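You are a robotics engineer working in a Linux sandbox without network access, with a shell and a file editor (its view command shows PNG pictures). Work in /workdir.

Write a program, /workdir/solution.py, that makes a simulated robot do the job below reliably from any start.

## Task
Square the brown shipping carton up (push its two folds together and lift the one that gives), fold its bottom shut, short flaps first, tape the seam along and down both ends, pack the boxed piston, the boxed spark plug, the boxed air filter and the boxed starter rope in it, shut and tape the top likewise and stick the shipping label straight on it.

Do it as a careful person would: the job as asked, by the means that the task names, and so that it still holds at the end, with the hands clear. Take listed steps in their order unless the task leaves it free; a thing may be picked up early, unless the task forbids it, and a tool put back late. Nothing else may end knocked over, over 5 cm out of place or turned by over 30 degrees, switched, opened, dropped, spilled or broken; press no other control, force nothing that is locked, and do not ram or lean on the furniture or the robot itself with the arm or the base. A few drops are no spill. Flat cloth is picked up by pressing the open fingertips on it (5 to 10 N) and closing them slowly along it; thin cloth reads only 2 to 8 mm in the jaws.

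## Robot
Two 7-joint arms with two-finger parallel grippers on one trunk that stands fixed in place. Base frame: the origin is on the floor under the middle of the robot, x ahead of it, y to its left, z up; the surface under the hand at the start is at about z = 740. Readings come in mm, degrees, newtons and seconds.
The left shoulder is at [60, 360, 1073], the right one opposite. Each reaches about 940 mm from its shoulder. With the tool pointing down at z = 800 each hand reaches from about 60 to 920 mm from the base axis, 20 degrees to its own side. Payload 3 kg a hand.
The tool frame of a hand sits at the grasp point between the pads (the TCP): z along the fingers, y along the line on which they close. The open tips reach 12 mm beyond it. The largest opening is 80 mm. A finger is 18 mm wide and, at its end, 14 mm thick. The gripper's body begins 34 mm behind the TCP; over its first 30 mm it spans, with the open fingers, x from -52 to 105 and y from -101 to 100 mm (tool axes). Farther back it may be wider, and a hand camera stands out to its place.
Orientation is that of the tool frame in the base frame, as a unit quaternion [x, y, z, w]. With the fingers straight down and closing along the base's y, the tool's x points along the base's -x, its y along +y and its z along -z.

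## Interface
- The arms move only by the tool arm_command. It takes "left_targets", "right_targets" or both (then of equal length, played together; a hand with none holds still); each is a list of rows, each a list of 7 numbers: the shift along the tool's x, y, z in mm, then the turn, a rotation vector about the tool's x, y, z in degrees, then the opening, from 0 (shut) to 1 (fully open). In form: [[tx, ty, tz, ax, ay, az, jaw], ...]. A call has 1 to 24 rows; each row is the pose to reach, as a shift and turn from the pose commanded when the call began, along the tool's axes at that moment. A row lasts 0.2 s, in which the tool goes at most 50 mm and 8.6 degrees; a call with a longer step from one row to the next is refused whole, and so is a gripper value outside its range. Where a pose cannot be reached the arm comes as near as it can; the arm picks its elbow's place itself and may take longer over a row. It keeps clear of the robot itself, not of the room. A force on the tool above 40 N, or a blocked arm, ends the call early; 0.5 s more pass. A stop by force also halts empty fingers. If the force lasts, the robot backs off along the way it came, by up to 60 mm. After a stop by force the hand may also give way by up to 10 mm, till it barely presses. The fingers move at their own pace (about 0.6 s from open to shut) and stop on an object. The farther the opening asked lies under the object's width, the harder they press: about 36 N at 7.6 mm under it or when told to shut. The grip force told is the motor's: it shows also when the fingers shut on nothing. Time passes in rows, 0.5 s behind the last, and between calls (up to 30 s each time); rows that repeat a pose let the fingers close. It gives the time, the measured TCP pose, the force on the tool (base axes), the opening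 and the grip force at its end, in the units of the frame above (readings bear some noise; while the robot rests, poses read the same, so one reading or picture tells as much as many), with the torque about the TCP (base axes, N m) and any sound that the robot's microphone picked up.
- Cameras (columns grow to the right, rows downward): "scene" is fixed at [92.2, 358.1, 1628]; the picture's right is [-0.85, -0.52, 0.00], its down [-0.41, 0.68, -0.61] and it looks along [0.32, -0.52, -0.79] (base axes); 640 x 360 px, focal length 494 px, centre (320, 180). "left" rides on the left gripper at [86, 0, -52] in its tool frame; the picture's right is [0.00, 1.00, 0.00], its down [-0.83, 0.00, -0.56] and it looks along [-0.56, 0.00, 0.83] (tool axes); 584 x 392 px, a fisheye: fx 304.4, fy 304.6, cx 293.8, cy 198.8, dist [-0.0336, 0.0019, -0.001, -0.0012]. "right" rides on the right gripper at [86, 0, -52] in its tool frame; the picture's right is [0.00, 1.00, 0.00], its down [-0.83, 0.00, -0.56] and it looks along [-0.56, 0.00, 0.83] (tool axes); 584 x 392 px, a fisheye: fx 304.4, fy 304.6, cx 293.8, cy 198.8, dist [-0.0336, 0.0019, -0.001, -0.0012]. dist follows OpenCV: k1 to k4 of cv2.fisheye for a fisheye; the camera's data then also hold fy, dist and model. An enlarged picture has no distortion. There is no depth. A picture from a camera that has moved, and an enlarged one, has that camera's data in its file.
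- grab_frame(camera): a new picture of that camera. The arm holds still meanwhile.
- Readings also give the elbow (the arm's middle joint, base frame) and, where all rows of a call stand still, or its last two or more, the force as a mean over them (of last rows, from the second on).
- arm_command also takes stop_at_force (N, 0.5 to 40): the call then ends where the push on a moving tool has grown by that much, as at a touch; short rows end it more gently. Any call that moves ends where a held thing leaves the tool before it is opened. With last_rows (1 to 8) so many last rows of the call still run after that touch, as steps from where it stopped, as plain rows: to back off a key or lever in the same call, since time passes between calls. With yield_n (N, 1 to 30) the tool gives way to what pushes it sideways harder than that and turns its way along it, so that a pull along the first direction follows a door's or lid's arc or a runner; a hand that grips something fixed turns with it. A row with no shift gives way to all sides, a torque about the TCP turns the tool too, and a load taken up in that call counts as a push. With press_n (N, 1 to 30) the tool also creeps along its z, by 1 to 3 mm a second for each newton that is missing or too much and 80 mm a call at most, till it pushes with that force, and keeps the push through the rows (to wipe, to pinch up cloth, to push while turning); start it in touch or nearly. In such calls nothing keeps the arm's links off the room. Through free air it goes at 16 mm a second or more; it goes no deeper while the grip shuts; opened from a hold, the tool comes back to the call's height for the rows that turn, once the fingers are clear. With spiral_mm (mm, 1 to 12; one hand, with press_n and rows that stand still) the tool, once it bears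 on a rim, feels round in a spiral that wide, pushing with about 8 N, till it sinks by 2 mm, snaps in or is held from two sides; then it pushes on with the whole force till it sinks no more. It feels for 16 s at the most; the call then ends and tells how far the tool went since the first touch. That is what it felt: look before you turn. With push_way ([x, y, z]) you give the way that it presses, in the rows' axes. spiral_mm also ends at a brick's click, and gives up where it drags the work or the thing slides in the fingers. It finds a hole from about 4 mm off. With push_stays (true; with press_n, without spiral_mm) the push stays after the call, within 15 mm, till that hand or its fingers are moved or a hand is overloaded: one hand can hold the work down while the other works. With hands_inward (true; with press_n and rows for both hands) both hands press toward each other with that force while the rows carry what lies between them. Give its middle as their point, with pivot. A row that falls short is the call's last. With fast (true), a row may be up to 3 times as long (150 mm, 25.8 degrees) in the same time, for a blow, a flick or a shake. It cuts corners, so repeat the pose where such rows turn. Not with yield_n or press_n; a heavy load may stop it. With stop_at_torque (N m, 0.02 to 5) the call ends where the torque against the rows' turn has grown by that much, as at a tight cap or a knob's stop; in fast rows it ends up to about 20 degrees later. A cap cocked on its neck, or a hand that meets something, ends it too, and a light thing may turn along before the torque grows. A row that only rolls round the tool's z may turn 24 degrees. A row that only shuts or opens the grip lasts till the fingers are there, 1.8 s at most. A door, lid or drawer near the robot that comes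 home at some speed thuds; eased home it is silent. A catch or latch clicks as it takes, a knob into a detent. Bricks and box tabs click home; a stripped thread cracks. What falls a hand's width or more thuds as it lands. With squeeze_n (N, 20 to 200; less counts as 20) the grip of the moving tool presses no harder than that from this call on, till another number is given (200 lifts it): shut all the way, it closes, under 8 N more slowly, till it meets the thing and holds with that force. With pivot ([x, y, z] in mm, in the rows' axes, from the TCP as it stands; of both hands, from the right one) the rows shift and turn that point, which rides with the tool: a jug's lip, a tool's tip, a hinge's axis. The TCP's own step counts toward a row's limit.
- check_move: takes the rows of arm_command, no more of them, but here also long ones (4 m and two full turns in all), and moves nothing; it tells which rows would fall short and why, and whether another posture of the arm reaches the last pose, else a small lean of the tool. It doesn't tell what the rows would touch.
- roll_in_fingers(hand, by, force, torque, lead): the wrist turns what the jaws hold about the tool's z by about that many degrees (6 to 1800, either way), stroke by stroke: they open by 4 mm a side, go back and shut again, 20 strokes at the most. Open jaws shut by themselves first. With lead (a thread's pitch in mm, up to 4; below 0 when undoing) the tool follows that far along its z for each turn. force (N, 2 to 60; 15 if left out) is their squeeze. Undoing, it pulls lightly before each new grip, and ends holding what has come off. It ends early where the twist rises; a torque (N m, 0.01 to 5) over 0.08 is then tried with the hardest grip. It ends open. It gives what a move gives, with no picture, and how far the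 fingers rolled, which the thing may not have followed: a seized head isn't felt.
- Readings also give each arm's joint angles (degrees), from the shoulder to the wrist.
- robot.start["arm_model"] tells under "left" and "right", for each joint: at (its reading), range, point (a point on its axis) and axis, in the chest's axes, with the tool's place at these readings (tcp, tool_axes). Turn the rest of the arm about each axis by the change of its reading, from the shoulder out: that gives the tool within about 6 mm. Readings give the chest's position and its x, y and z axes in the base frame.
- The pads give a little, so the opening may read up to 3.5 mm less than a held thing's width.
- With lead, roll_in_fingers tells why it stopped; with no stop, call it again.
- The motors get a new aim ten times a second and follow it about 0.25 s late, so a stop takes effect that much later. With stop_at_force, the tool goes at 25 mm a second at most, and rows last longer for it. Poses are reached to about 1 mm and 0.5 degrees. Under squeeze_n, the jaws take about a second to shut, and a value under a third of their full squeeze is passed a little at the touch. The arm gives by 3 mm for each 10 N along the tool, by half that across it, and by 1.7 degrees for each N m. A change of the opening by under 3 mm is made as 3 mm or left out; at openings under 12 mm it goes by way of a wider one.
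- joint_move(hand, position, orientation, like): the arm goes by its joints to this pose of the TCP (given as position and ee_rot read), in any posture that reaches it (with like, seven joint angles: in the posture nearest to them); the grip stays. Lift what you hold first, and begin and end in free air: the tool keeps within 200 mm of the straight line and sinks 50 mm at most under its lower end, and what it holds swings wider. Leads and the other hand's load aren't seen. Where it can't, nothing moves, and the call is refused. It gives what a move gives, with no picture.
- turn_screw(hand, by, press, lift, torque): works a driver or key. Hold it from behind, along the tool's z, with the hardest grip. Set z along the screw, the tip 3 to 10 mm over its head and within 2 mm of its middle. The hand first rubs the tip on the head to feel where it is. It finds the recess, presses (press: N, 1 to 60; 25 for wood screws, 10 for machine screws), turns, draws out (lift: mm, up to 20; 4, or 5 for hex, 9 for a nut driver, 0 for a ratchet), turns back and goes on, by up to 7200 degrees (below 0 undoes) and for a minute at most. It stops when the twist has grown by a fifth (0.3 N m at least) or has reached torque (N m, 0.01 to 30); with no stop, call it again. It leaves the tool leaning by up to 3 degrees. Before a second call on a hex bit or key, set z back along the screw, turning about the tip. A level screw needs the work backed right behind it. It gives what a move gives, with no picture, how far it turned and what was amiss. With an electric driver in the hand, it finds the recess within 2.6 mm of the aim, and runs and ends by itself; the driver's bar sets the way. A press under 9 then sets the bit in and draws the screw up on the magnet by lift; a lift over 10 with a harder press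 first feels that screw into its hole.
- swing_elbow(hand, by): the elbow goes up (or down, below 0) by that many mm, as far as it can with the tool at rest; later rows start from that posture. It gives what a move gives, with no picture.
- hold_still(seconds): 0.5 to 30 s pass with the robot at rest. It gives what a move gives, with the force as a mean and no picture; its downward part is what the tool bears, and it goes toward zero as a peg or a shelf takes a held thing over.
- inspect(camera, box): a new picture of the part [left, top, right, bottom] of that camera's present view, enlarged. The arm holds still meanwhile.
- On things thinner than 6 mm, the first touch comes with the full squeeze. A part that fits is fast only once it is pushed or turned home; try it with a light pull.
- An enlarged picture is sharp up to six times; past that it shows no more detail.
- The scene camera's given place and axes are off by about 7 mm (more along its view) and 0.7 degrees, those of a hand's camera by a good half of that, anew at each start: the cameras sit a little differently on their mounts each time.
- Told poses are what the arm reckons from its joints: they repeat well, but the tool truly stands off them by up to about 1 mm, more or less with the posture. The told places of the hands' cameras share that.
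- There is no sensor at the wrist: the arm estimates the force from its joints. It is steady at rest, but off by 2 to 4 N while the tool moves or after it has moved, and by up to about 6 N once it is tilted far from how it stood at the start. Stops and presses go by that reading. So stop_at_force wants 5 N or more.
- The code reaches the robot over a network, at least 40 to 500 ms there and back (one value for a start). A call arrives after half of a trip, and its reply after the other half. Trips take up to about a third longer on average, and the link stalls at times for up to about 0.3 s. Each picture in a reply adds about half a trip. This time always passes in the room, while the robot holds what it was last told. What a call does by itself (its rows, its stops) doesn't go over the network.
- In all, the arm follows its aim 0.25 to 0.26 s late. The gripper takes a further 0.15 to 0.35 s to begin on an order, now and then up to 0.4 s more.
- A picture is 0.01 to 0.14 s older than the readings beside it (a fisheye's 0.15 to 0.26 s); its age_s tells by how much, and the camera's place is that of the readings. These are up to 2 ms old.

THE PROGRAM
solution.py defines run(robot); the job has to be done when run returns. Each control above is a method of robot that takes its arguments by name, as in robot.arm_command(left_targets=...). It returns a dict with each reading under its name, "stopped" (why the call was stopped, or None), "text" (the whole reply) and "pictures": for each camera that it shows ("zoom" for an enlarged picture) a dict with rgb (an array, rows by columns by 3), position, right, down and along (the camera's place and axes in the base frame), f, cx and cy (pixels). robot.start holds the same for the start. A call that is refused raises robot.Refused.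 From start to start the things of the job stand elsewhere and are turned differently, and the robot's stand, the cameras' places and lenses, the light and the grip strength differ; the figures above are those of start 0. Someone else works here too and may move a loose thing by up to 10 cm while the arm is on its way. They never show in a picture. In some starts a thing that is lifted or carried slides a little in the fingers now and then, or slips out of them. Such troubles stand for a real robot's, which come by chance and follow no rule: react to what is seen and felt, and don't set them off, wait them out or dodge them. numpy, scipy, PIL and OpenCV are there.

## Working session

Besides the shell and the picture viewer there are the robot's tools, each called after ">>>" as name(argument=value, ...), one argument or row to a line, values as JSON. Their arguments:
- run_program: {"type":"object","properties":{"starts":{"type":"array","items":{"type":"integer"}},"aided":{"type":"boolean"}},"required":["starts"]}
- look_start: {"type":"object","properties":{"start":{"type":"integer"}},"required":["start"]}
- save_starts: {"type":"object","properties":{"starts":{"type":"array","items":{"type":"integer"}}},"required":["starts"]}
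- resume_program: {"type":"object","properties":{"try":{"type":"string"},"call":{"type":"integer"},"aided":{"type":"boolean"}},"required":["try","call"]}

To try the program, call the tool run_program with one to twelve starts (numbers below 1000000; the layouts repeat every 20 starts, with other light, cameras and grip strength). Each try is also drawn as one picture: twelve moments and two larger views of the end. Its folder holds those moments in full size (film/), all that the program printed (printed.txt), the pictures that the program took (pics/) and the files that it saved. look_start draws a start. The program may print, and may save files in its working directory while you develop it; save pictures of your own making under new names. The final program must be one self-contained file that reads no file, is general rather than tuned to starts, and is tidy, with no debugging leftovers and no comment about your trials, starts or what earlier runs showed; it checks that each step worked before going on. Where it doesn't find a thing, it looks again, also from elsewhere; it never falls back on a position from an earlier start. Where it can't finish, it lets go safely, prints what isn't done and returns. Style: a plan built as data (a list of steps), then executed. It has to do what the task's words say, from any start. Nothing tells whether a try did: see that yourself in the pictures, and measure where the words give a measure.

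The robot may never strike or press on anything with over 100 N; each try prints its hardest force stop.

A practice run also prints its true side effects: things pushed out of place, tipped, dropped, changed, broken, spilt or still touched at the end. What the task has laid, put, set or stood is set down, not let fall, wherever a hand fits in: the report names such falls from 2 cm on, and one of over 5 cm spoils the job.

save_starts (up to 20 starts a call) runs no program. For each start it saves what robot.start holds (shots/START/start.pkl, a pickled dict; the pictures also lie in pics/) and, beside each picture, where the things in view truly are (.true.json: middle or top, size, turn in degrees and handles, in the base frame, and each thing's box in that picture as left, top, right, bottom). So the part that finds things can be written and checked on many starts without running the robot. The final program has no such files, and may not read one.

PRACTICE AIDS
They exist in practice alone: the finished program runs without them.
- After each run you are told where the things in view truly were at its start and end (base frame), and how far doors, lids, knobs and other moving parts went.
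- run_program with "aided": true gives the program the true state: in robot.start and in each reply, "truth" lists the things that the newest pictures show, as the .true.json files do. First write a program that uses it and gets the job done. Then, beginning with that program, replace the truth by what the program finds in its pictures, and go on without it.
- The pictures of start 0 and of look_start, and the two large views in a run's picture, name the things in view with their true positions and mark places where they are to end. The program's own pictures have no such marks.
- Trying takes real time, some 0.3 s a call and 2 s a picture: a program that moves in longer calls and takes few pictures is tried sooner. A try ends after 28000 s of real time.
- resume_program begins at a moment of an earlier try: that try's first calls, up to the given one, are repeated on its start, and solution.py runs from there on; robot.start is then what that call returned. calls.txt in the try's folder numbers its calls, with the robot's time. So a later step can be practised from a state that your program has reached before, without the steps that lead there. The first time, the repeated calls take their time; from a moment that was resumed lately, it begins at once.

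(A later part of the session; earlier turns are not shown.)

```bash
cd /workdir && wc -l src/*.py && cat src/mk
```

```text
  398 src/core.py
  117 src/dbg.py
   45 src/eyes_truth.py
  148 src/find.py
   55 src/plan.py
  666 src/skills.py
  286 src/view.py
 1715 total
#!/usr/bin/env python3
"""src/mk [-f] [try first_step] [-l last_step] [-x extra.py]: builds solution.py (-f: final, without the development part)"""
import sys, os, pickle, base64, glob, py_compile
os.chdir('/workdir'); a = sys.argv[1:]
def opt(flag):
    if flag in a: i = a.index(flag); v = a[i + 1]; del a[i:i + 2]; return v
last, extra = opt('-l'), opt('-x')
s = '\n\n\n'.join(open(f'src/{f}.py').read().strip('\n') for f in ('core', 'view', 'find', 'skills', 'plan')) + '\n'
if '-f' not in a:
    state, first, call = '', 0, 0
    if a:
        d = glob.glob(f'runs/{a[0]}*')[0]; first = int(a[1]); call, st = pickle.load(open(f'{d}/s{first:02d}.pkl', 'rb')); state = base64.b64encode(pickle.dumps(st)).decode()
        print('resume', os.path.basename(d), call)
    s += '\n' + open('dev/model.py').read() + f'\nSTATE, FIRST, LAST, CALL0 = {state!r}, {first}, {int(last) + 1 if last else None}, {call}\n' + open('src/dbg.py').read()
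    if extra: s += '\n' + open(extra).read()
open('solution.py', 'w').write(s); py_compile.compile('solution.py', doraise=True); print('ok', s.count('\n'), 'lines')
```

```bash
cd /workdir && cat src/core.py
```

```text
"""Erects a shipping carton, packs it, tapes it shut and labels it. Lengths in mm, angles in degrees."""
from collections import namedtuple
from functools import partial
from itertools import combinations, product, zip_longest

import cv2
import numpy as np
from scipy.optimize import differential_evolution, least_squares
from scipy.spatial.distance import cdist
from scipy.spatial.transform import Rotation

# ---------------------------------------------------------------- geometry

X, Y, Z = np.eye(3)
SIDES = ('left', 'right')
TABLE = 740.0
TIP, TIP_X, TIP_Y = 12.4, 8.7, 13.5     # a fingertip's reach past the TCP, half width and thickness


class Trouble(Exception):
    """Something did not go as planned."""


def require(condition, complaint):
    if not condition:
        raise Trouble(complaint)


def vec(*values):
    return np.array(values, float)


def unit(v):
    return v / np.linalg.norm(v)


def sin(angle):
    return np.sin(np.radians(angle))


def cos(angle):
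    return np.cos(np.radians(angle))


def heading(yaw):
    return vec(cos(yaw), sin(yaw), 0)


def yaw_of(v):
    return np.degrees(np.arctan2(v[1], v[0]))


def wrap(angle, period=360):
    return (angle + period / 2) % period - period / 2


def level(p, z):
    return vec(p[0], p[1], z)


def turn(axis, angle):
    return Rotation.from_rotvec(unit(axis) * np.radians(angle)).as_matrix()


def tool_axes(along, camera):
    """Orientation with the fingers along one direction and the camera's side toward another."""
    z = unit(along)
    x = unit(camera - z * (camera @ z))
    return np.column_stack([x, np.cross(z, x), z])


class Pose(namedtuple('Pose', 'p R jaw')):
    """Place, orientation and opening of a hand."""

    def by(self, shift):
        return self._replace(p=self.p + shift)

    def at(self, z):
        return self._replace(p=level(self.p, z))

    def opened(self, jaw):
        return self._replace(jaw=jaw)

    def gap(self, other):
        return np.linalg.norm(other.p - self.p), np.degrees(Rotation.from_matrix(self.R.T @ other.R).magnitude())

    def toward(self, other, steps):
        twist = Rotation.from_matrix(self.R.T @ other.R).as_rotvec()
        return [Pose(self.p + k * (other.p - self.p), self.R @ Rotation.from_rotvec(k * twist).as_matrix(), other.jaw)
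                for k in np.arange(1, steps + 1) / steps]


class Thing(namedtuple('Thing', 'c yaw size lean', defaults=[0])):
    """A box: its middle, the heading of its length, its size, and how far it leans about that length."""

    @property
    def axes(self):
        return turn(Z, self.yaw) @ turn(X, self.lean)

    def part(self, offset, size):
        return Thing(self.c + self.axes @ offset, self.yaw, size)

    def points(self):
        return self.c + grid(*[(-side / 2, side / 2, int(side / 25 + 2)) for side in self.size]) @ self.axes.T

    def distances(self, points):
        """How far the points are from the box, below 0 for those inside."""
        beyond = abs((points - self.c) @ self.axes) - self.size / 2
        return np.linalg.norm(np.maximum(beyond, 0), axis=-1) + np.minimum(beyond.max(-1), 0)


def clearance(things, points):
    return min(thing.distances(points).min() for thing in things)


def grid(*spans):
    return np.stack(np.meshgrid(*[np.linspace(*span) for span in spans]), -1).reshape(-1, len(spans))


def hand_points(pose):
    """Points on the parts of a hand that come near things: fingers, body, the block and the camera."""
    fingers = [grid((-TIP_X, TIP_X, 3), (k * pose.jaw / 2, k * (pose.jaw / 2 + TIP_Y), 2), (-30, TIP, 4)) for k in (-1, 1)]
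    parts = [grid((-20, 20, 3), (-100, 100, 21), (-100, -35, 3)), grid((-52, -28, 2), (-16, 16, 3), (-82, -46, 2)),
             grid((78, 100, 2), (-13, 13, 2), (-48, -48, 1)), grid((115, 115, 1), (-13, 13, 2), (-90, -64, 2))]
    return pose.p + np.vstack(fingers + parts) @ pose.R.T


def steps_between(a, b, mm, degrees):
    length, angle = a.gap(b)
    return int(np.ceil(max(1, length / mm, angle / degrees)))


def on_wall(point, normal, back, tilt, jaw):
    """Both fingertips set edge-on against a wall, the hand coming from `back` and leaning off the wall by tilt."""
    R = tool_axes(-back * cos(tilt) - normal * sin(tilt), normal * cos(tilt) - back * sin(tilt))
    return Pose(point - R @ vec(TIP_X * np.clip((tilt - 90) / 5, -1, 1), 0, TIP), R, jaw)


# ---------------------------------------------------------------- the things of the job

LENGTH, WIDTH, WALL, FLAP, BOARD = 240.0, 170.0, 102.0, 85.0, 3.5       # the carton, between its hinges
ON_FLAPS, UPRIGHT = TABLE + FLAP + WALL / 2, TABLE + 1 + WALL / 2       # heights of its walls' middle
BOXES = {'piston': (vec(52, 52, 56), 353, .08), 'spark plug': (vec(86, 26, 26), 281, .25),      # size, hue, least strength of that hue
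         'air filter': (vec(80, 54, 34), 135, .12), 'starter rope': (vec(75, 50, 30), 214, .08)}
LABEL, FEEDER, LEAFLET = vec(76, 114, 0), vec(120, 118, 75), vec(420, 4, 296)
HUB, ROLLER, HANDLE_WIDTH = vec(73, 28.5, 0), vec(177, -32, 0), 21.0      # of the tape gun, from the place where it is gripped


class Carton(namedtuple('Carton', 'c yaw skew flaps', defaults=[0, ()])):
    """The middle of the carton's walls, the heading of its length (toward the right hand), how far it is out of square,
    and the angles of those upper flaps that have been folded: right short, left short, near long, far long."""

    @property
    def along(self):
        return heading(self.yaw)

    @property
    def across(self):
        return heading(self.yaw + 90)

    @property
    def top(self):
        return self.c + (WALL / 2 + BOARD) * Z

    @property
    def box(self):
        """The room that it takes with its flaps standing."""
        return Thing(level(self.c, TABLE + (WALL + FLAP) / 2), self.yaw, vec(LENGTH + 2 * BOARD, WIDTH + 2 * BOARD, WALL + FLAP))

    def outward(self, point):
        """The way off the end wall for a point beyond it, else nothing."""
        along = (point - self.c) @ self.along
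        return self.along * np.sign(along) * (abs(along) > LENGTH / 2)


# ---------------------------------------------------------------- arms

HIGH = 1130.0                           # a hand at this height clears all that is on the table
LEFT_BOUND = 520.0                      # the room's wall may stand this near
SHOULDER = {'left': vec(60, 360, 1073), 'right': vec(60, -360, 1073)}
PARKED = {'left': Pose(vec(430, 300, HIGH), tool_axes(-Z, -X), 80), 'right': Pose(vec(430, -520, HIGH), tool_axes(-Z, -X), 80)}
HAND_RODS = [(vec(0, 0, -245), vec(0, 0, -125), 50, 3), (vec(0, -72, -68), vec(0, 72, -68), 34, 4), (vec(-40, 0, -64), vec(96, 0, -64), 24, 3)]


def at_ease(side, point, z):
    """The nearest point at this height that the arm reaches with ease."""
    reach = level(point - SHOULDER[side], 0)
    return level(SHOULDER[side] + unit(reach) * np.clip(np.linalg.norm(reach), 380, 570 - .6 * max(0, z - 1150)), z)


class Arm:
    """Kinematics of one arm for many postures at once; foretells how it follows a path."""

    def __init__(self, start, side):
        model, chest = start['arm_model'][side], vec(*start['chest position'])
        self.at = vec(*model['at'])
        self.low, self.high = np.array(model['range'], float).T
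        self.points = np.array(model['point']) + chest
        self.axes = np.array([unit(vec(*axis)) for axis in model['axis']])
        self.tcp, self.R = vec(*model['tcp']) + chest, np.array(model['tool_axes']).T
        self.forearm = (self.points[4] - self.points[3]) @ self.axes[4]
        self.load = []                  # rods (from, to, radius, balls) of what the hand carries, in its frame
        self.obstacles = []             # tall things on the table

    def forward(self, Q):
        R, shift, points, axes = np.tile(np.eye(3), (len(Q), 1, 1)), 0, [], []
        for i in range(7):
            points.append(R @ self.points[i] + shift)
            axes.append(R @ self.axes[i])
            R = R @ Rotation.from_rotvec(np.radians(Q[:, i:i + 1] - self.at[i]) * self.axes[i]).as_matrix()
            shift = points[-1] - R @ self.points[i]
        return R @ self.tcp + shift, R @ self.R, np.stack(points, 1), np.stack(axes, 1)

    def step(self, Q, pose, damping=1e-5):
        p, R, points, axes = self.forward(Q)
        error = np.c_[(pose.p - p) / 1000, Rotation.from_matrix(pose.R @ R.transpose(0, 2, 1)).as_rotvec()]
        J = np.concatenate([np.cross(axes, p[:, None] - points) / 1000, axes], 2)
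        change = np.degrees(J @ np.linalg.solve(J.transpose(0, 2, 1) @ J + damping * np.eye(6), error[..., None]))[..., 0]
        size = abs(change).max(1)
        return Q + change * np.minimum(1, 25 / (size + 1e-9))[:, None], size

    def balls(self, Q):
        """The links and the load as balls: (posture, ball, [x, y, z, radius])."""
        p, R, points, axes = self.forward(Q)
        rods = [(points[:, 1], points[:, 2], 68, 5), (points[:, 3] - 40 * axes[:, 3], points[:, 3] + 40 * axes[:, 3], 60, 2),
                (points[:, 4] - self.forearm * axes[:, 4], points[:, 4], 60, 7),
                (points[:, 4] - 45 * axes[:, 5], points[:, 4] + 45 * axes[:, 5], 55, 2)]
        rods += [(p + R @ a, p + R @ b, radius, n) for a, b, radius, n in HAND_RODS + self.load]
        return np.stack([np.c_[a + k * (b - a), np.full(len(Q), radius)] for a, b, radius, n in rods for k in np.linspace(0, 1, n)], 1)

    def room(self, balls):
        """Margin to the room's wall and the obstacles."""
        centres, radii = balls[..., :3], balls[..., 3]
        return np.min([LEFT_BOUND - centres[..., 1] - radii] + [thing.distances(centres) - radii + 16 for thing in self.obstacles], (0, 2)) / 2

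    def comfort(self, Q, other):
        """Margin to joint ends, a tight elbow, wrist singularity, table, mast, room and the other arm's balls."""
        balls = self.balls(Q)
        centres, radii = balls[..., :3], balls[0, :, 3]
        elbow, wrist = centres[:, 5:7].mean(1), centres[:, 14:16]
        folded = self.high[3] - 11 * abs(sin(Q[:, 4]))
        margins = [np.minimum(Q - self.low, self.high - Q).min(1), 1.5 * (folded - Q[:, 3]), Q[:, 5] - 3, (elbow[:, 2] - 1020) / 4,
                   (wrist[..., 2].min(1) - 820) / 2, (np.hypot(centres[..., 0], centres[..., 1]) - radii - 60).min(1) / 3, self.room(balls)]
        if other is not None:
            apart = cdist(centres.reshape(-1, 3), other[:, :3]).reshape(len(Q), len(radii), -1) - radii[:, None] - other[:, 3]
            margins.append(apart.min((1, 2)) / 2)
        return np.min(margins, 0)

    def follow(self, Q, path, others):
        """Postures at the path's poses, with the least and the mean comfort on the way."""
        trace, margins = [Q], [self.comfort(Q, others[0])]
        for a, b, before, after in zip(path, path[1:], others, others[1:]):
            n = steps_between(a, b, 25, 6)
            for k, pose in enumerate(a.toward(b, n), 1):
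                Q, size = self.step(Q, pose)
                Q, rest = self.step(Q, pose)
                other = None if before is None or after is None else before + (after - before) * k / n
                margins.append(np.min([self.comfort(Q, other), 45 - 1.2 * size, 40 - 10 * rest], 0))
            trace.append(Q)
        return np.stack(trace, 1), np.min(margins, 0), np.mean(margins, 0)

    def best_posture(self, path, now, others=None, like=None):
        """The best way to follow the path, as postures at its poses, and the least comfort on it."""
        Q = np.random.default_rng(0).uniform([-70, -20, -70, 70, -130, 10, -190], [70, 50, 70, 160, 130, 150, 100], (120, 7))
        if like is not None:
            Q[::2, :3] += like[:3]
        for i in range(30):
            Q, size = self.step(Q, path[0], 1e-2 if i < 15 else 1e-5)
            Q = np.clip(Q, self.low, self.high)
        Q = Q[size < .1]
        if not len(Q):
            return None, -99
        traces, least, mean = self.follow(Q, path, others or [None] * len(path))
        least = np.min([least] + [self.room(self.balls(now + k * (Q - now))) for k in (.2, .4, .6, .8)], 0)
        far = abs(Q[:, 2]) + abs(Q - now).max(1) if like is None else 2 * abs(Q - like).sum(1)
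        best = np.argmax(np.minimum(least, 22) + .05 * mean - .015 * far)
        return traces[best], least[best]


class Hands:
    """Moves the hands along poses given in the base frame."""

    def __init__(self, robot):
        self.robot, self.reply, self.heard = robot, robot.start, []
        self.arms = {side: Arm(robot.start, side) for side in SIDES}
        self.aim = {side: self.pose(side) for side in SIDES}

    def pose(self, side):
        R = Rotation.from_quat(self.reply[side + '_ee_rot']).as_matrix()
        return Pose(vec(*self.reply[side + '_position']), R, self.reply[side + '_gripper_width'])

    def force(self, side):
        return vec(*self.reply[side + '_wrist_force'])

    def wrench(self, side):
        return np.array([self.reply[side + '_wrist_force'], self.reply[side + '_torque']])

    def joints(self, side):
        return vec(*self.reply[side + '_joint angles'])

    def hears(self, sound):
        return any(sound in line for line in self.heard)

    def adopt(self, side):
        self.aim[side] = self.pose(side).opened(self.aim[side].jaw)

    def trim(self, *sides):
        """In free air: takes up the small drift between where the hands were sent and where they are."""
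        for side in sides:
            self.aim[side] = self.aim[side]._replace(p=self.pose(side).p)

    def move(self, speed=45, spin=8, touch=None, loose=False, **paths):
        """Plays the hands' paths together, at most `speed` mm and `spin` degrees a row.

        With `touch` (N) the move ends at a contact and tells so. With `loose` it goes on where
        something leaves the fingers. Any other stop is Trouble.
        """
        sides = list(paths)
        rows, last = [], [self.aim[side] for side in sides]
        for poses in zip(*paths.values()):
            n = max(steps_between(a, b, speed, spin) for a, b in zip(last, poses))
            rows += zip(*(a.toward(b, n) for a, b in zip(last, poses)))
            last = poses
        while rows:
            starts = [self.aim[side] for side in sides]
            n = next((i for i, row in enumerate(rows[:24]) if any(a.gap(b)[1] > 150 for a, b in zip(starts, row))), 24)
            call, rows = rows[:n], rows[n:]
            args = {'stop_at_force': touch} if touch else {}
            for side, start, poses in zip(sides, starts, zip(*call)):
                args[side + '_targets'] = [np.r_[start.R.T @ (q.p - start.p), Rotation.from_matrix(start.R.T @ q.R).as_rotvec(degrees=True),
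                                                 np.clip(q.jaw / 80, 0, 1)].tolist() for q in poses]
                self.aim[side] = poses[-1]
            self.reply = self.robot.arm_command(**args)
            self.heard += [line for line in self.reply['text'].splitlines() if 'heard' in line]
            why = self.reply['stopped'] or ('out of reach' if 'out of reach' in self.reply['text'] else None)
            if why:
                for side in sides:
                    self.adopt(side)
                if touch and 'as much as was asked' in why:
                    return True
                if not (loose and 'left the tool' in why):
                    raise Trouble(why)
                rest = [call[-1]] + rows
                return self.move(speed, spin, touch, loose, **dict(zip(sides, zip(*rest))))
        return False

    def go(self, side, *path, **options):
        return self.move(**{side: path}, **options)

    def both(self, *pairs, **options):
        return self.move(**dict(zip(SIDES, zip(*pairs))), **options)

    def shift(self, side, by, **options):
        return self.go(side, self.aim[side].by(by), **options)

    def set_jaw(self, side, jaw, rows=4):
        self.go(side, *[self.aim[side].opened(jaw)] * rows, loose=True)

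    def swing(self, side, pose, posture):
        """Goes to the pose by the joints; tells whether the arm found a way."""
        try:
            self.reply = self.robot.joint_move(hand=side, position=pose.p.tolist(), like=posture.tolist(),
                                               orientation=Rotation.from_matrix(pose.R).as_quat().tolist())
        except self.robot.Refused:
            return False
        self.aim[side] = pose.opened(self.aim[side].jaw)
        if self.reply['stopped']:
            self.adopt(side)
            raise Trouble(self.reply['stopped'])
        return True

    def ready(self, side, path, partner=None, like=None):
        """Brings a raised hand to the path's first pose, in a posture from which the arm can follow the rest.

        `partner` gives the other arm's postures along the path, if that moves too; `like` is a posture to keep near.
        Returns this arm's postures along the path.
        """
        other = SIDES[side == 'left']
        arm, now = self.arms[side], self.joints(side)
        standing = self.arms[other].balls(self.joints(other)[None])[0]
        others = [standing] * len(path) if partner is None else list(self.arms[other].balls(partner))
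        traces, least, _ = arm.follow(now[None], [self.aim[side], *path], [standing, *others])
        trace, direct = traces[0, 1:], least[0]
        if direct < 14 or like is not None:
            better, margin = arm.best_posture(path, now, others, now if arm.load else like)
            if max(direct, margin) < 0:
                raise Trouble(f'the {side} arm has no posture for this')
            if margin > (direct + 3 if like is None else 3):
                if self.swing(side, path[0], better[0]):
                    trace = better
                elif direct < 3:
                    via = PARKED[side].at(max(HIGH, path[0].p[2]))
                    if not (self.swing(side, via, arm.at) and self.swing(side, path[0], better[0])):
                        raise Trouble(f'the {side} arm finds no way there')
                    trace = better
        if abs(self.aim[side].jaw - path[0].jaw) > 1 or max(self.aim[side].gap(path[0])) > 2:
            self.go(side, path[0])
        return trace
```

```bash
cd /workdir && sed -n 1,330p src/skills.py
```

```text
# ---------------------------------------------------------------- poses of the hands

ALOFT = 1270.0                          # the tape gun swings clear of the carton at this height
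CARRY = 1060.0                          # a box carried at this height clears the standing flaps
SQUARE_YAW = 266.0                      # the flat carton's heading at which both arms squeeze best
LEG = 48.0                              # how far the tape runs down an end wall
LABEL_OFFSET = -43.0                    # from the seam to the label's middle
GUN_GRIP = tool_axes(vec(sin(26), 0, -cos(26)), X)      # so that the handle rests against the hand
GUN_RODS = [(vec(-105, 0, 0), vec(0, 0, 0), 16, 4), (vec(40, 5, 0), vec(170, -25, 0), 26, 5), (vec(48, 48, 0), vec(95, 48, 0), 28, 2)]
PARTS = {'tape gun': [(vec(-52, 0, 0), vec(130, 22, 28)), (vec(150, -15, 0), vec(80, 60, 52)),
                      *[(HUB, vec(a, b, 52)) for a, b in ((108, 40), (80, 80), (40, 108))]],
         'label': [(-FEEDER[2] / 2 * Z, LABEL + FEEDER[2] * Z), (vec(0, 26, -FEEDER[2] / 2), FEEDER)]}
RISING = [(2, 0, 3, 22, 12, 0), (7, 0, 3, 22, 12, 0), (12, 0, 3, 18, 12, 0), (20, 8, 3, 12, 14, 0), (30, 20, 3, 10, 18, 0),
          (45, 48, 3, 8, 24, 0), (60, 85, 14, 6, 30, 0), (75, 120, 28, 4, 38, 0), (84, 135, 34, 2, 44, 3), (90, 135, 34, 0, 46, 6)]


def way_up(side, pose):
    """Out of a wall's way: up, then on up to where the arm is at ease while the hand rights itself."""
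    lean = level(-pose.R[:, 2], 0)
    righted = Rotation.align_vectors([-Z], [pose.R[:, 2]])[0].as_matrix() @ pose.R
    return [pose.by(60 * Z + 25 * lean), Pose(at_ease(side, pose.p + 90 * lean, HIGH), righted, pose.jaw)]


def on_folds(fold, along, angle, slide, left_tilt, squeeze, right_tilt, press):
    """The hands on the two folds of the lying tube, opened to this angle and slid along from where its low fold was."""
    low, inset = fold + slide * along, squeeze / 2 - BOARD * sin(angle)
    left = on_wall(low + inset * along + (2 * TIP_X * sin(left_tilt) - .5) * Z, -along, Z, left_tilt, 36)
    high = low + (LENGTH - inset + WIDTH * cos(angle)) * along + (WIDTH * sin(angle) + BOARD - press) * Z
    right = on_wall(high, along, Z, -right_tilt, 36)
    return left, right.by(8.4 * right.R[:, 2])


def squeezing(tube):
    """How the hands raise the lying tube: their poses by its angle, and the pairs to go through, the first still off the folds."""
    angle = min(90 + tube.skew, 80)
    stages = [[np.interp(angle, *np.array(RISING).T[[0, i]]) for i in range(6)]] + [stage for stage in RISING if stage[0] > angle + 1]
    pair = partial(on_folds, level(tube.c - ((LENGTH + WIDTH * cos(angle)) / 2 + stages[0][1]) * tube.along, TABLE + BOARD), tube.along)
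    return pair, [pair(*stages[0][:3], -20, *stages[0][4:])] + [pair(*stage) for stage in stages]


class Clasp(namedtuple('Clasp', 'back up lead jaw')):
    """Both hands on the end walls: the fingers lie `back` and `up` from the walls' middle, and the hands are rolled by `lead`."""

    def poses(self, c, yaw, roll, tilt, squeeze=12):
        along = heading(yaw)
        middle = c + turn(along, -roll) @ (self.back * heading(yaw + 90) + self.up * Z)
        return [on_wall(middle + k * (LENGTH / 2 + BOARD - squeeze / 2) * along, k * along, turn(along, -roll - self.lead) @ Z, tilt, self.jaw)
                for k in (-1, 1)]


STANDING_UP, TURNING_OVER = Clasp(-28, 35, 10, 14), Clasp(0, -22, 0, 36)


class Flap(namedtuple('Flap', 'hinge inward R')):
    """A point of a flap's hinge, the way it folds, and how the hand is turned that works on it."""

    @classmethod
    def of(cls, carton, index):
        k, R = (1, -1, -1, 1)[index], tool_axes(-Z, -carton.across)
        if index > 1:
            return cls(carton.c + k * WIDTH / 2 * carton.across + WALL / 2 * Z, -k * carton.across, R)
        hinge = carton.c + k * LENGTH / 2 * carton.along + 23 * heading(carton.yaw + 90 + carton.skew) + (WALL / 2 - 4) * Z
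        return cls(hinge, -k * carton.along, R)

    def point(self, angle, reach, off):
        return self.hinge + reach * (Z * cos(angle) + self.inward * sin(angle)) + off * (Z * sin(angle) - self.inward * cos(angle))

    def on_edge(self, angle, lift=0):
        edge = self.point(angle, FLAP, BOARD / 2) + BOARD / 2 * sin(angle) * Z
        return Pose(edge - 7 * self.inward * sin(angle) ** 8 + (TIP + lift) * Z, self.R, 0)

    def leading(self, angle, reach=48, off=0):
        return Pose(self.point(angle, reach, BOARD + off) - self.inward * (28 + TIP_Y * np.clip((95 - angle) / 10, 0, 1)) + TIP * Z, self.R, 56)

    def pinched(self, jaw):
        return Pose(self.hinge + self.inward * (jaw / 2 - BOARD) + (TIP - 41) * Z, self.R, jaw)


def rolling(carton, along, height, lean=0):
    """The right hand's pose for the roller's axis that far along the seam and over it; lean tips the handle ahead."""
    nose, trail = -(Z * cos(lean) + carton.along * sin(lean)), Z * sin(lean) - carton.along * cos(lean)
    axes = np.column_stack([nose, trail, np.cross(nose, trail)])
    return Pose(carton.top + along * carton.along + height * Z - axes @ ROLLER, axes @ GUN_GRIP, 0)


def gun_way(gun):
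    """The right hand's way down to the gun, kept off the shoulder."""
    grip = Pose(gun.c, gun.axes @ GUN_GRIP, 46)
    reach = level(grip.p - SHOULDER['right'], 0)
    out = unit(reach) * max(0, 440 - np.linalg.norm(reach))
    return [grip.by(out).at(ALOFT), grip.by(out + 130 * Z), grip.by(out / 3 + 70 * Z), grip.by(35 * Z), grip]


def gun_route(carton):
    """The poses through which the gun passes when it tapes."""
    roller, near = partial(rolling, carton), -carton.across
    return [roller(-115, 0).by(160 * near).at(ALOFT), roller(-175, 50).by(110 * near), roller(-160, -60), roller(-130, 18), roller(-100, 12),
            roller(0, 12, 10), roller(112, 12, 10), roller(112, 12, 63), roller(135, -66, 63), roller(140, -66, 34), roller(200, 60, 25)]


def pressing(point, back, jaw):
    """The edges of both fingertips on a level face, the hand leaning toward `back`."""
    R = tool_axes(-Z * cos(25) - back * sin(25), back)
    return Pose(point - R @ vec(TIP_X, 0, TIP), R, jaw)


def straddling(carton, angle, lift=0, reach=74):
    """One finger on each long flap, near its edge, where the flaps stand at this angle."""
    apart = WIDTH / 2 - reach * sin(angle - 6) + BOARD * cos(angle)
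    height = reach * cos(angle) + BOARD * (sin(angle) - 1) + lift
    point = carton.top + 75 * carton.along - 3 * cos(angle) * carton.across + height * Z
    return pressing(point, heading(carton.yaw - 148), min(80, 2 * apart / cos(32)))


def beside_seam(carton, lift):
    return pressing(carton.top + 15 * carton.along - 64 * carton.across + lift * Z, -carton.across, 30)


def pinching(bend, forward, tilt, jaw=0, back=0):
    """The left hand on the label's end, which rises by tilt from where it bends."""
    R = tool_axes(forward * cos(tilt) - Z * sin(tilt), np.cross(forward, Z))
    tips = bend - (22 + back) * R[:, 2]
    R = turn(Z * cos(tilt) + forward * sin(tilt), 20) @ R
    return Pose(tips - TIP * R[:, 2], R, jaw)


Grip = namedtuple('Grip', 'merit pose width hang')


def grips(box, obstacles):
    """The grips across a box that clear its neighbours, rolled if need be; the box then hangs that far below the TCP."""
    for quarter, roll in product(range(4), (0, -6, 6, -12, 12, -17, 17)):
        length, width = box.size[[quarter % 2, 1 - quarter % 2]]
        toward, jaw = heading(box.yaw + 90 * quarter), width + 22
        point = box.c + np.clip(49 - length / 2, 0, length / 2 - 11) * toward
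        height = max(box.size[2] - 6, 29, TIP + 5 + (jaw / 2 + TIP_Y) * abs(sin(roll)))
        pose = Pose(level(point, TABLE + height), turn(toward, roll) @ tool_axes(-Z, toward), jaw)
        room = clearance(obstacles, hand_points(pose))
        if jaw < 84 and room > 6:
            yield Grip(min(room, 20) / 4 - abs(roll) / 4, pose, width, height - width / 2 * abs(sin(roll)))


def way_down(grip):
    """The left hand's way to a grip, from where the arm is at ease."""
    top = Pose(at_ease('left', grip.p, HIGH), tool_axes(-Z, level(grip.R[:, 0], 0)), grip.jaw)
    return [top, grip.by(120 * Z), grip.by(70 * Z), grip.by(35 * Z), grip]


def shut(poses):
    return [pose.opened(0) for pose in poses]


# ---------------------------------------------------------------- the job

class Job:
    """The steps of the job and their checks; each raises Trouble if it finds something amiss."""

    def __init__(self, robot):
        self.hands = Hands(robot)
        self.eyes = Eyes(robot, self.hands)
        self.edge = self.berth = None
        self.carton = Carton(vec(500, -180, TABLE), 280)
        self.things = {}                # what lies on the table, by name
        self.rests = {}                 # for a hand that holds something: its way down to where that belongs
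        self.stacks = {-1: 0, 1: 0}     # heights of the near and the far stack in the carton
        self.sight = (None, None)       # the finder and the hands' state of the last look at the carton

    # ------------------------------------------------------------ small moves and looks

    def lift(self, side):
        self.hands.go(side, self.hands.aim[side].at(max(HIGH, self.hands.aim[side].p[2])), speed=35, loose=side not in self.rests)

    def park(self, side):
        if max(self.hands.aim[side].gap(PARKED[side])) > 5:
            self.hands.ready(side, [PARKED[side]])

    def approach(self, pairs):
        """Brings both hands to just above the first of these pairs of poses, ready to follow them."""
        self.park('left')
        left, right = ([*way_up(side, path[0])[::-1], *path, *way_up(side, path[-1])] for side, path in zip(SIDES, zip(*pairs)))
        self.hands.ready('left', left, self.hands.ready('right', right))
        self.hands.both((left[1], right[1]), speed=35)

    def withdraw(self, *sides):
        self.hands.move(speed=30, loose=True, **{side: way_up(side, self.hands.aim[side]) for side in sides})

    def grasp(self, side, way, name, finder, width):
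        """Goes down the way, sees from above the grip that the thing is still there, takes it and goes up again."""
        hands, thing, (*descent, close, grip) = self.hands, self.things[name], way
        hands.go(side, *descent, speed=35)
        hands.trim(side)
        seen = finder([self.eyes.view(side)], thing, 20)
        require(seen and np.linalg.norm(seen.c - thing.c) < 12 and abs(seen.yaw - thing.yaw) < 8, f'the {name} is no longer where it was')
        hands.go(side, close, speed=15)
        hands.go(side, grip, touch=8)
        require(hands.pose(side).p[2] < grip.p[2] + 5, f'something is in the way to the {name}')
        hands.set_jaw(side, 0, 6)
        self.rests[side] = way
        hands.go(side, close.opened(0), speed=7)
        require(abs(hands.pose(side).jaw - width) < 6, f'the {name} is not in the hand')
        hands.go(side, *shut(descent[::-1]), speed=25)

    def put_back(self, side):
        """Sets what the hand holds down where it belongs."""
        hands, way = self.hands, self.rests[side]
        hands.go(side, hands.aim[side].at(way[0].p[2]), speed=25)
        hands.ready(side, shut(way))
        hands.go(side, *shut(way[1:-1]), speed=25)
        hands.go(side, way[-1].opened(0).by(-3 * Z), touch=6)
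        hands.set_jaw(side, way[-1].jaw)
        self.release(side)
        hands.go(side, way[-2], speed=12, loose=True)
        hands.go(side, *way[-3:0:-1], way[0].at(HIGH), speed=35)

    def release(self, side):
        self.rests.pop(side, None)
        self.hands.arms[side].load = []

    def back_off(self, side):
        hands, pose = self.hands, self.hands.aim[side]
        if pose.p[2] < HIGH - 5:
            loose = pose if side in self.rests else pose.opened(min(80, pose.jaw + 20))
            hands.go(side, *[loose] * 3, loose.by(20 * self.carton.outward(pose.p) + 10 * Z), speed=8, loose=True)
            hands.go(side, hands.aim[side].at(max(1000, pose.p[2] + 30)), speed=15, loose=True)
            if side not in self.rests:
                self.withdraw(side)

    def retire(self, side):
        (self.put_back if side in self.rests else self.park)(side)

    def let_go(self):
        """Backs both hands out of whatever they were at, the empty one first, and puts back what they hold."""
        for side in SIDES:
            if self.hands.pose(side).jaw < 10:
                self.release(side)
        for move, side in product((self.back_off, self.retire), sorted(SIDES, key=self.rests.__contains__)):
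            try:
                move(side)
            except (Trouble, self.hands.robot.Refused) as trouble:
                print(f'The {side} hand is hindered: {trouble}.')

    def see_carton(self, finder, z=TABLE):
        if self.sight[0] is not finder or self.sight[1] is not self.hands.reply:
            self.park('left')
            self.carton = self.eyes.find('carton', 'right', finder, self.carton._replace(c=level(self.carton.c, z)), height=1300)
            self.sight = (finder, self.hands.reply)
        return self.carton

    def see(self, name, side, finder):
        self.park(SIDES[side == 'left'])
        self.things[name] = self.eyes.find(name, side, finder, self.things[name])
        return self.things[name]

    def clutter(self, but=None):
        return [part for name, thing in self.things.items() if name != but
                for part in ([thing.part(*part) for part in PARTS[name]] if name in PARTS else [thing])]

    # ------------------------------------------------------------ surveying

    def survey(self):
        """Finds the table's edge and everything on the table."""
        eyes = self.eyes
        right, left = eyes.scan('right'), eyes.scan('left')
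        edge = self.edge = find_table_edge([right[2], left[2]])
        searches = [('carton', 'right', right[2:3], find_tube, Carton(vec(edge + 170, -180, TABLE), 280), 240),
                    ('tape gun', 'right', right[3:], find_gun, Thing(vec(edge + 180, -500, TABLE + 29), 0, np.zeros(3)), 150),
                    ('label', 'left', left[2:], find_label, Thing(vec(edge + 330, 170, TABLE + FEEDER[2]), 270, LABEL), 300)]
        searches += [(name, 'left', left[::2], partial(find_box, name), Thing(vec(edge + 230, 170, TABLE), 0, size), 300)
                     for name, (size, *_) in BOXES.items()]
        searches += [('leaflet', 'right', right[:3], find_leaflet, Thing(vec(edge + 510, -220, TABLE + 133), 270, LEAFLET, -27), 240)]
        for name, side, views, finder, guess, reach in searches:
            self.park(SIDES[side == 'left'])
            self.things[name] = finder(views, guess, reach) or eyes.find(name, side, finder, guess, reach)
        self.carton = self.things.pop('carton')
        for arm in self.hands.arms.values():
            arm.obstacles = [self.things['leaflet']]

    def check_found(self):
        require(self.things.keys() == {*BOXES, *PARTS, 'leaflet'}, 'not all things are found')

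    def choose_berth(self):
        """Where the carton is worked on: within easy reach, and with room for the hands at both its ends."""
        x, y, yaw = (np.interp(self.edge, (230, 330, 430), values) for values in ((448, 498, 532), (-200, -200, -180), (249, 241, 236)))
        easiest, clutter = Carton(vec(x, y, UPRIGHT), yaw), self.clutter()

        def merit(place):
            hands = [hand_points(pose) for pose in TURNING_OVER.poses(place.c, place.yaw, 180, 118, -36)]
            room = min(clearance(clutter, np.vstack(hands)), clearance(clutter, place.box.points()) - 20)
            return min(room, 15) - np.linalg.norm(place.c - easiest.c) / 10

        self.berth = max((easiest._replace(c=easiest.c + vec(x, y, 0)) for x in (-15, 0, 15) for y in range(-45, 76, 15)), key=merit)

    # ------------------------------------------------------------ squaring

    def room_for_squaring(self, flat):
        """The nearest place for the flat carton where the hands fit beside both folds."""
        clutter = self.clutter()
        points = np.vstack([thing.points() for thing in clutter])
        points = points[points[:, 2] < TABLE + 140]
        paths = zip(*squeezing(Carton(np.zeros(3), 0, -88))[1])
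        hands = np.vstack([hand_points(pose) for path in paths for a, b in zip(path, path[1:]) for pose in [a, *a.toward(b, 2)][:2]])
        hands = np.unique(hands[hands[:, 2] < TABLE + FEEDER[2] + 10].round(), axis=0)
        untouched = min(5, flat.distances(points).min())

        def merit(goal):
            room = clearance(clutter, level(goal.c, 0) + hands @ goal.axes.T)
            way = [Thing(flat.c + k * (goal.c - flat.c), flat.yaw + k * (goal.yaw - flat.yaw), flat.size) for k in (.25, .5, .75, 1)]
            rubbing = max(untouched - min(step.distances(points).min() for step in way), self.edge + 90 - goal.c[0], 0)
            moved = np.linalg.norm(goal.c - flat.c) + 2 * abs(goal.yaw - flat.yaw)
            cramped = max(0, abs(goal.yaw - SQUARE_YAW) - (goal.c[0] - 320) / 20) + max(0, abs(goal.c[0] - 530) - 90) / 4
            return min(room, 14) + 2 * min(room, 7) - 2 * rubbing - .04 * moved - 2 * (moved > 0) - 2 * cramped

        return max((Thing(flat.c + vec(x, y, 0), yaw, flat.size) for x in range(-90, 76, 15) for y in range(-75, 76, 15)
                    for yaw in (flat.yaw, *(SQUARE_YAW + np.arange(-12, 13, 6)))), key=merit)

    def make_room(self):
        """Slides the flat carton under the fingertips to where it can be squared."""
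        hands, tube = self.hands, self.see_carton(find_tube)
        flat = Thing(level(tube.c, TABLE + 5), tube.yaw, vec(LENGTH + WIDTH, WALL + 2 * FLAP, 10))
        goal = self.room_for_squaring(flat)
        if tube.skew > -80 or np.allclose([*goal.c, goal.yaw], [*flat.c, flat.yaw]):
            return

        def pair(k, height):
            c, along = flat.c + k * (goal.c - flat.c), heading(flat.yaw + k * (goal.yaw - flat.yaw))
            return [Pose(level(c + off * along, TABLE + height + TIP), tool_axes(-Z, np.sign(off) * along), 36) for off in (-95, 135)]

        self.approach([pair(k, 10) for k in (0, .5, 1)])
        hands.both(pair(0, 40), speed=20)
        hands.both(pair(0, 16), speed=8)
```

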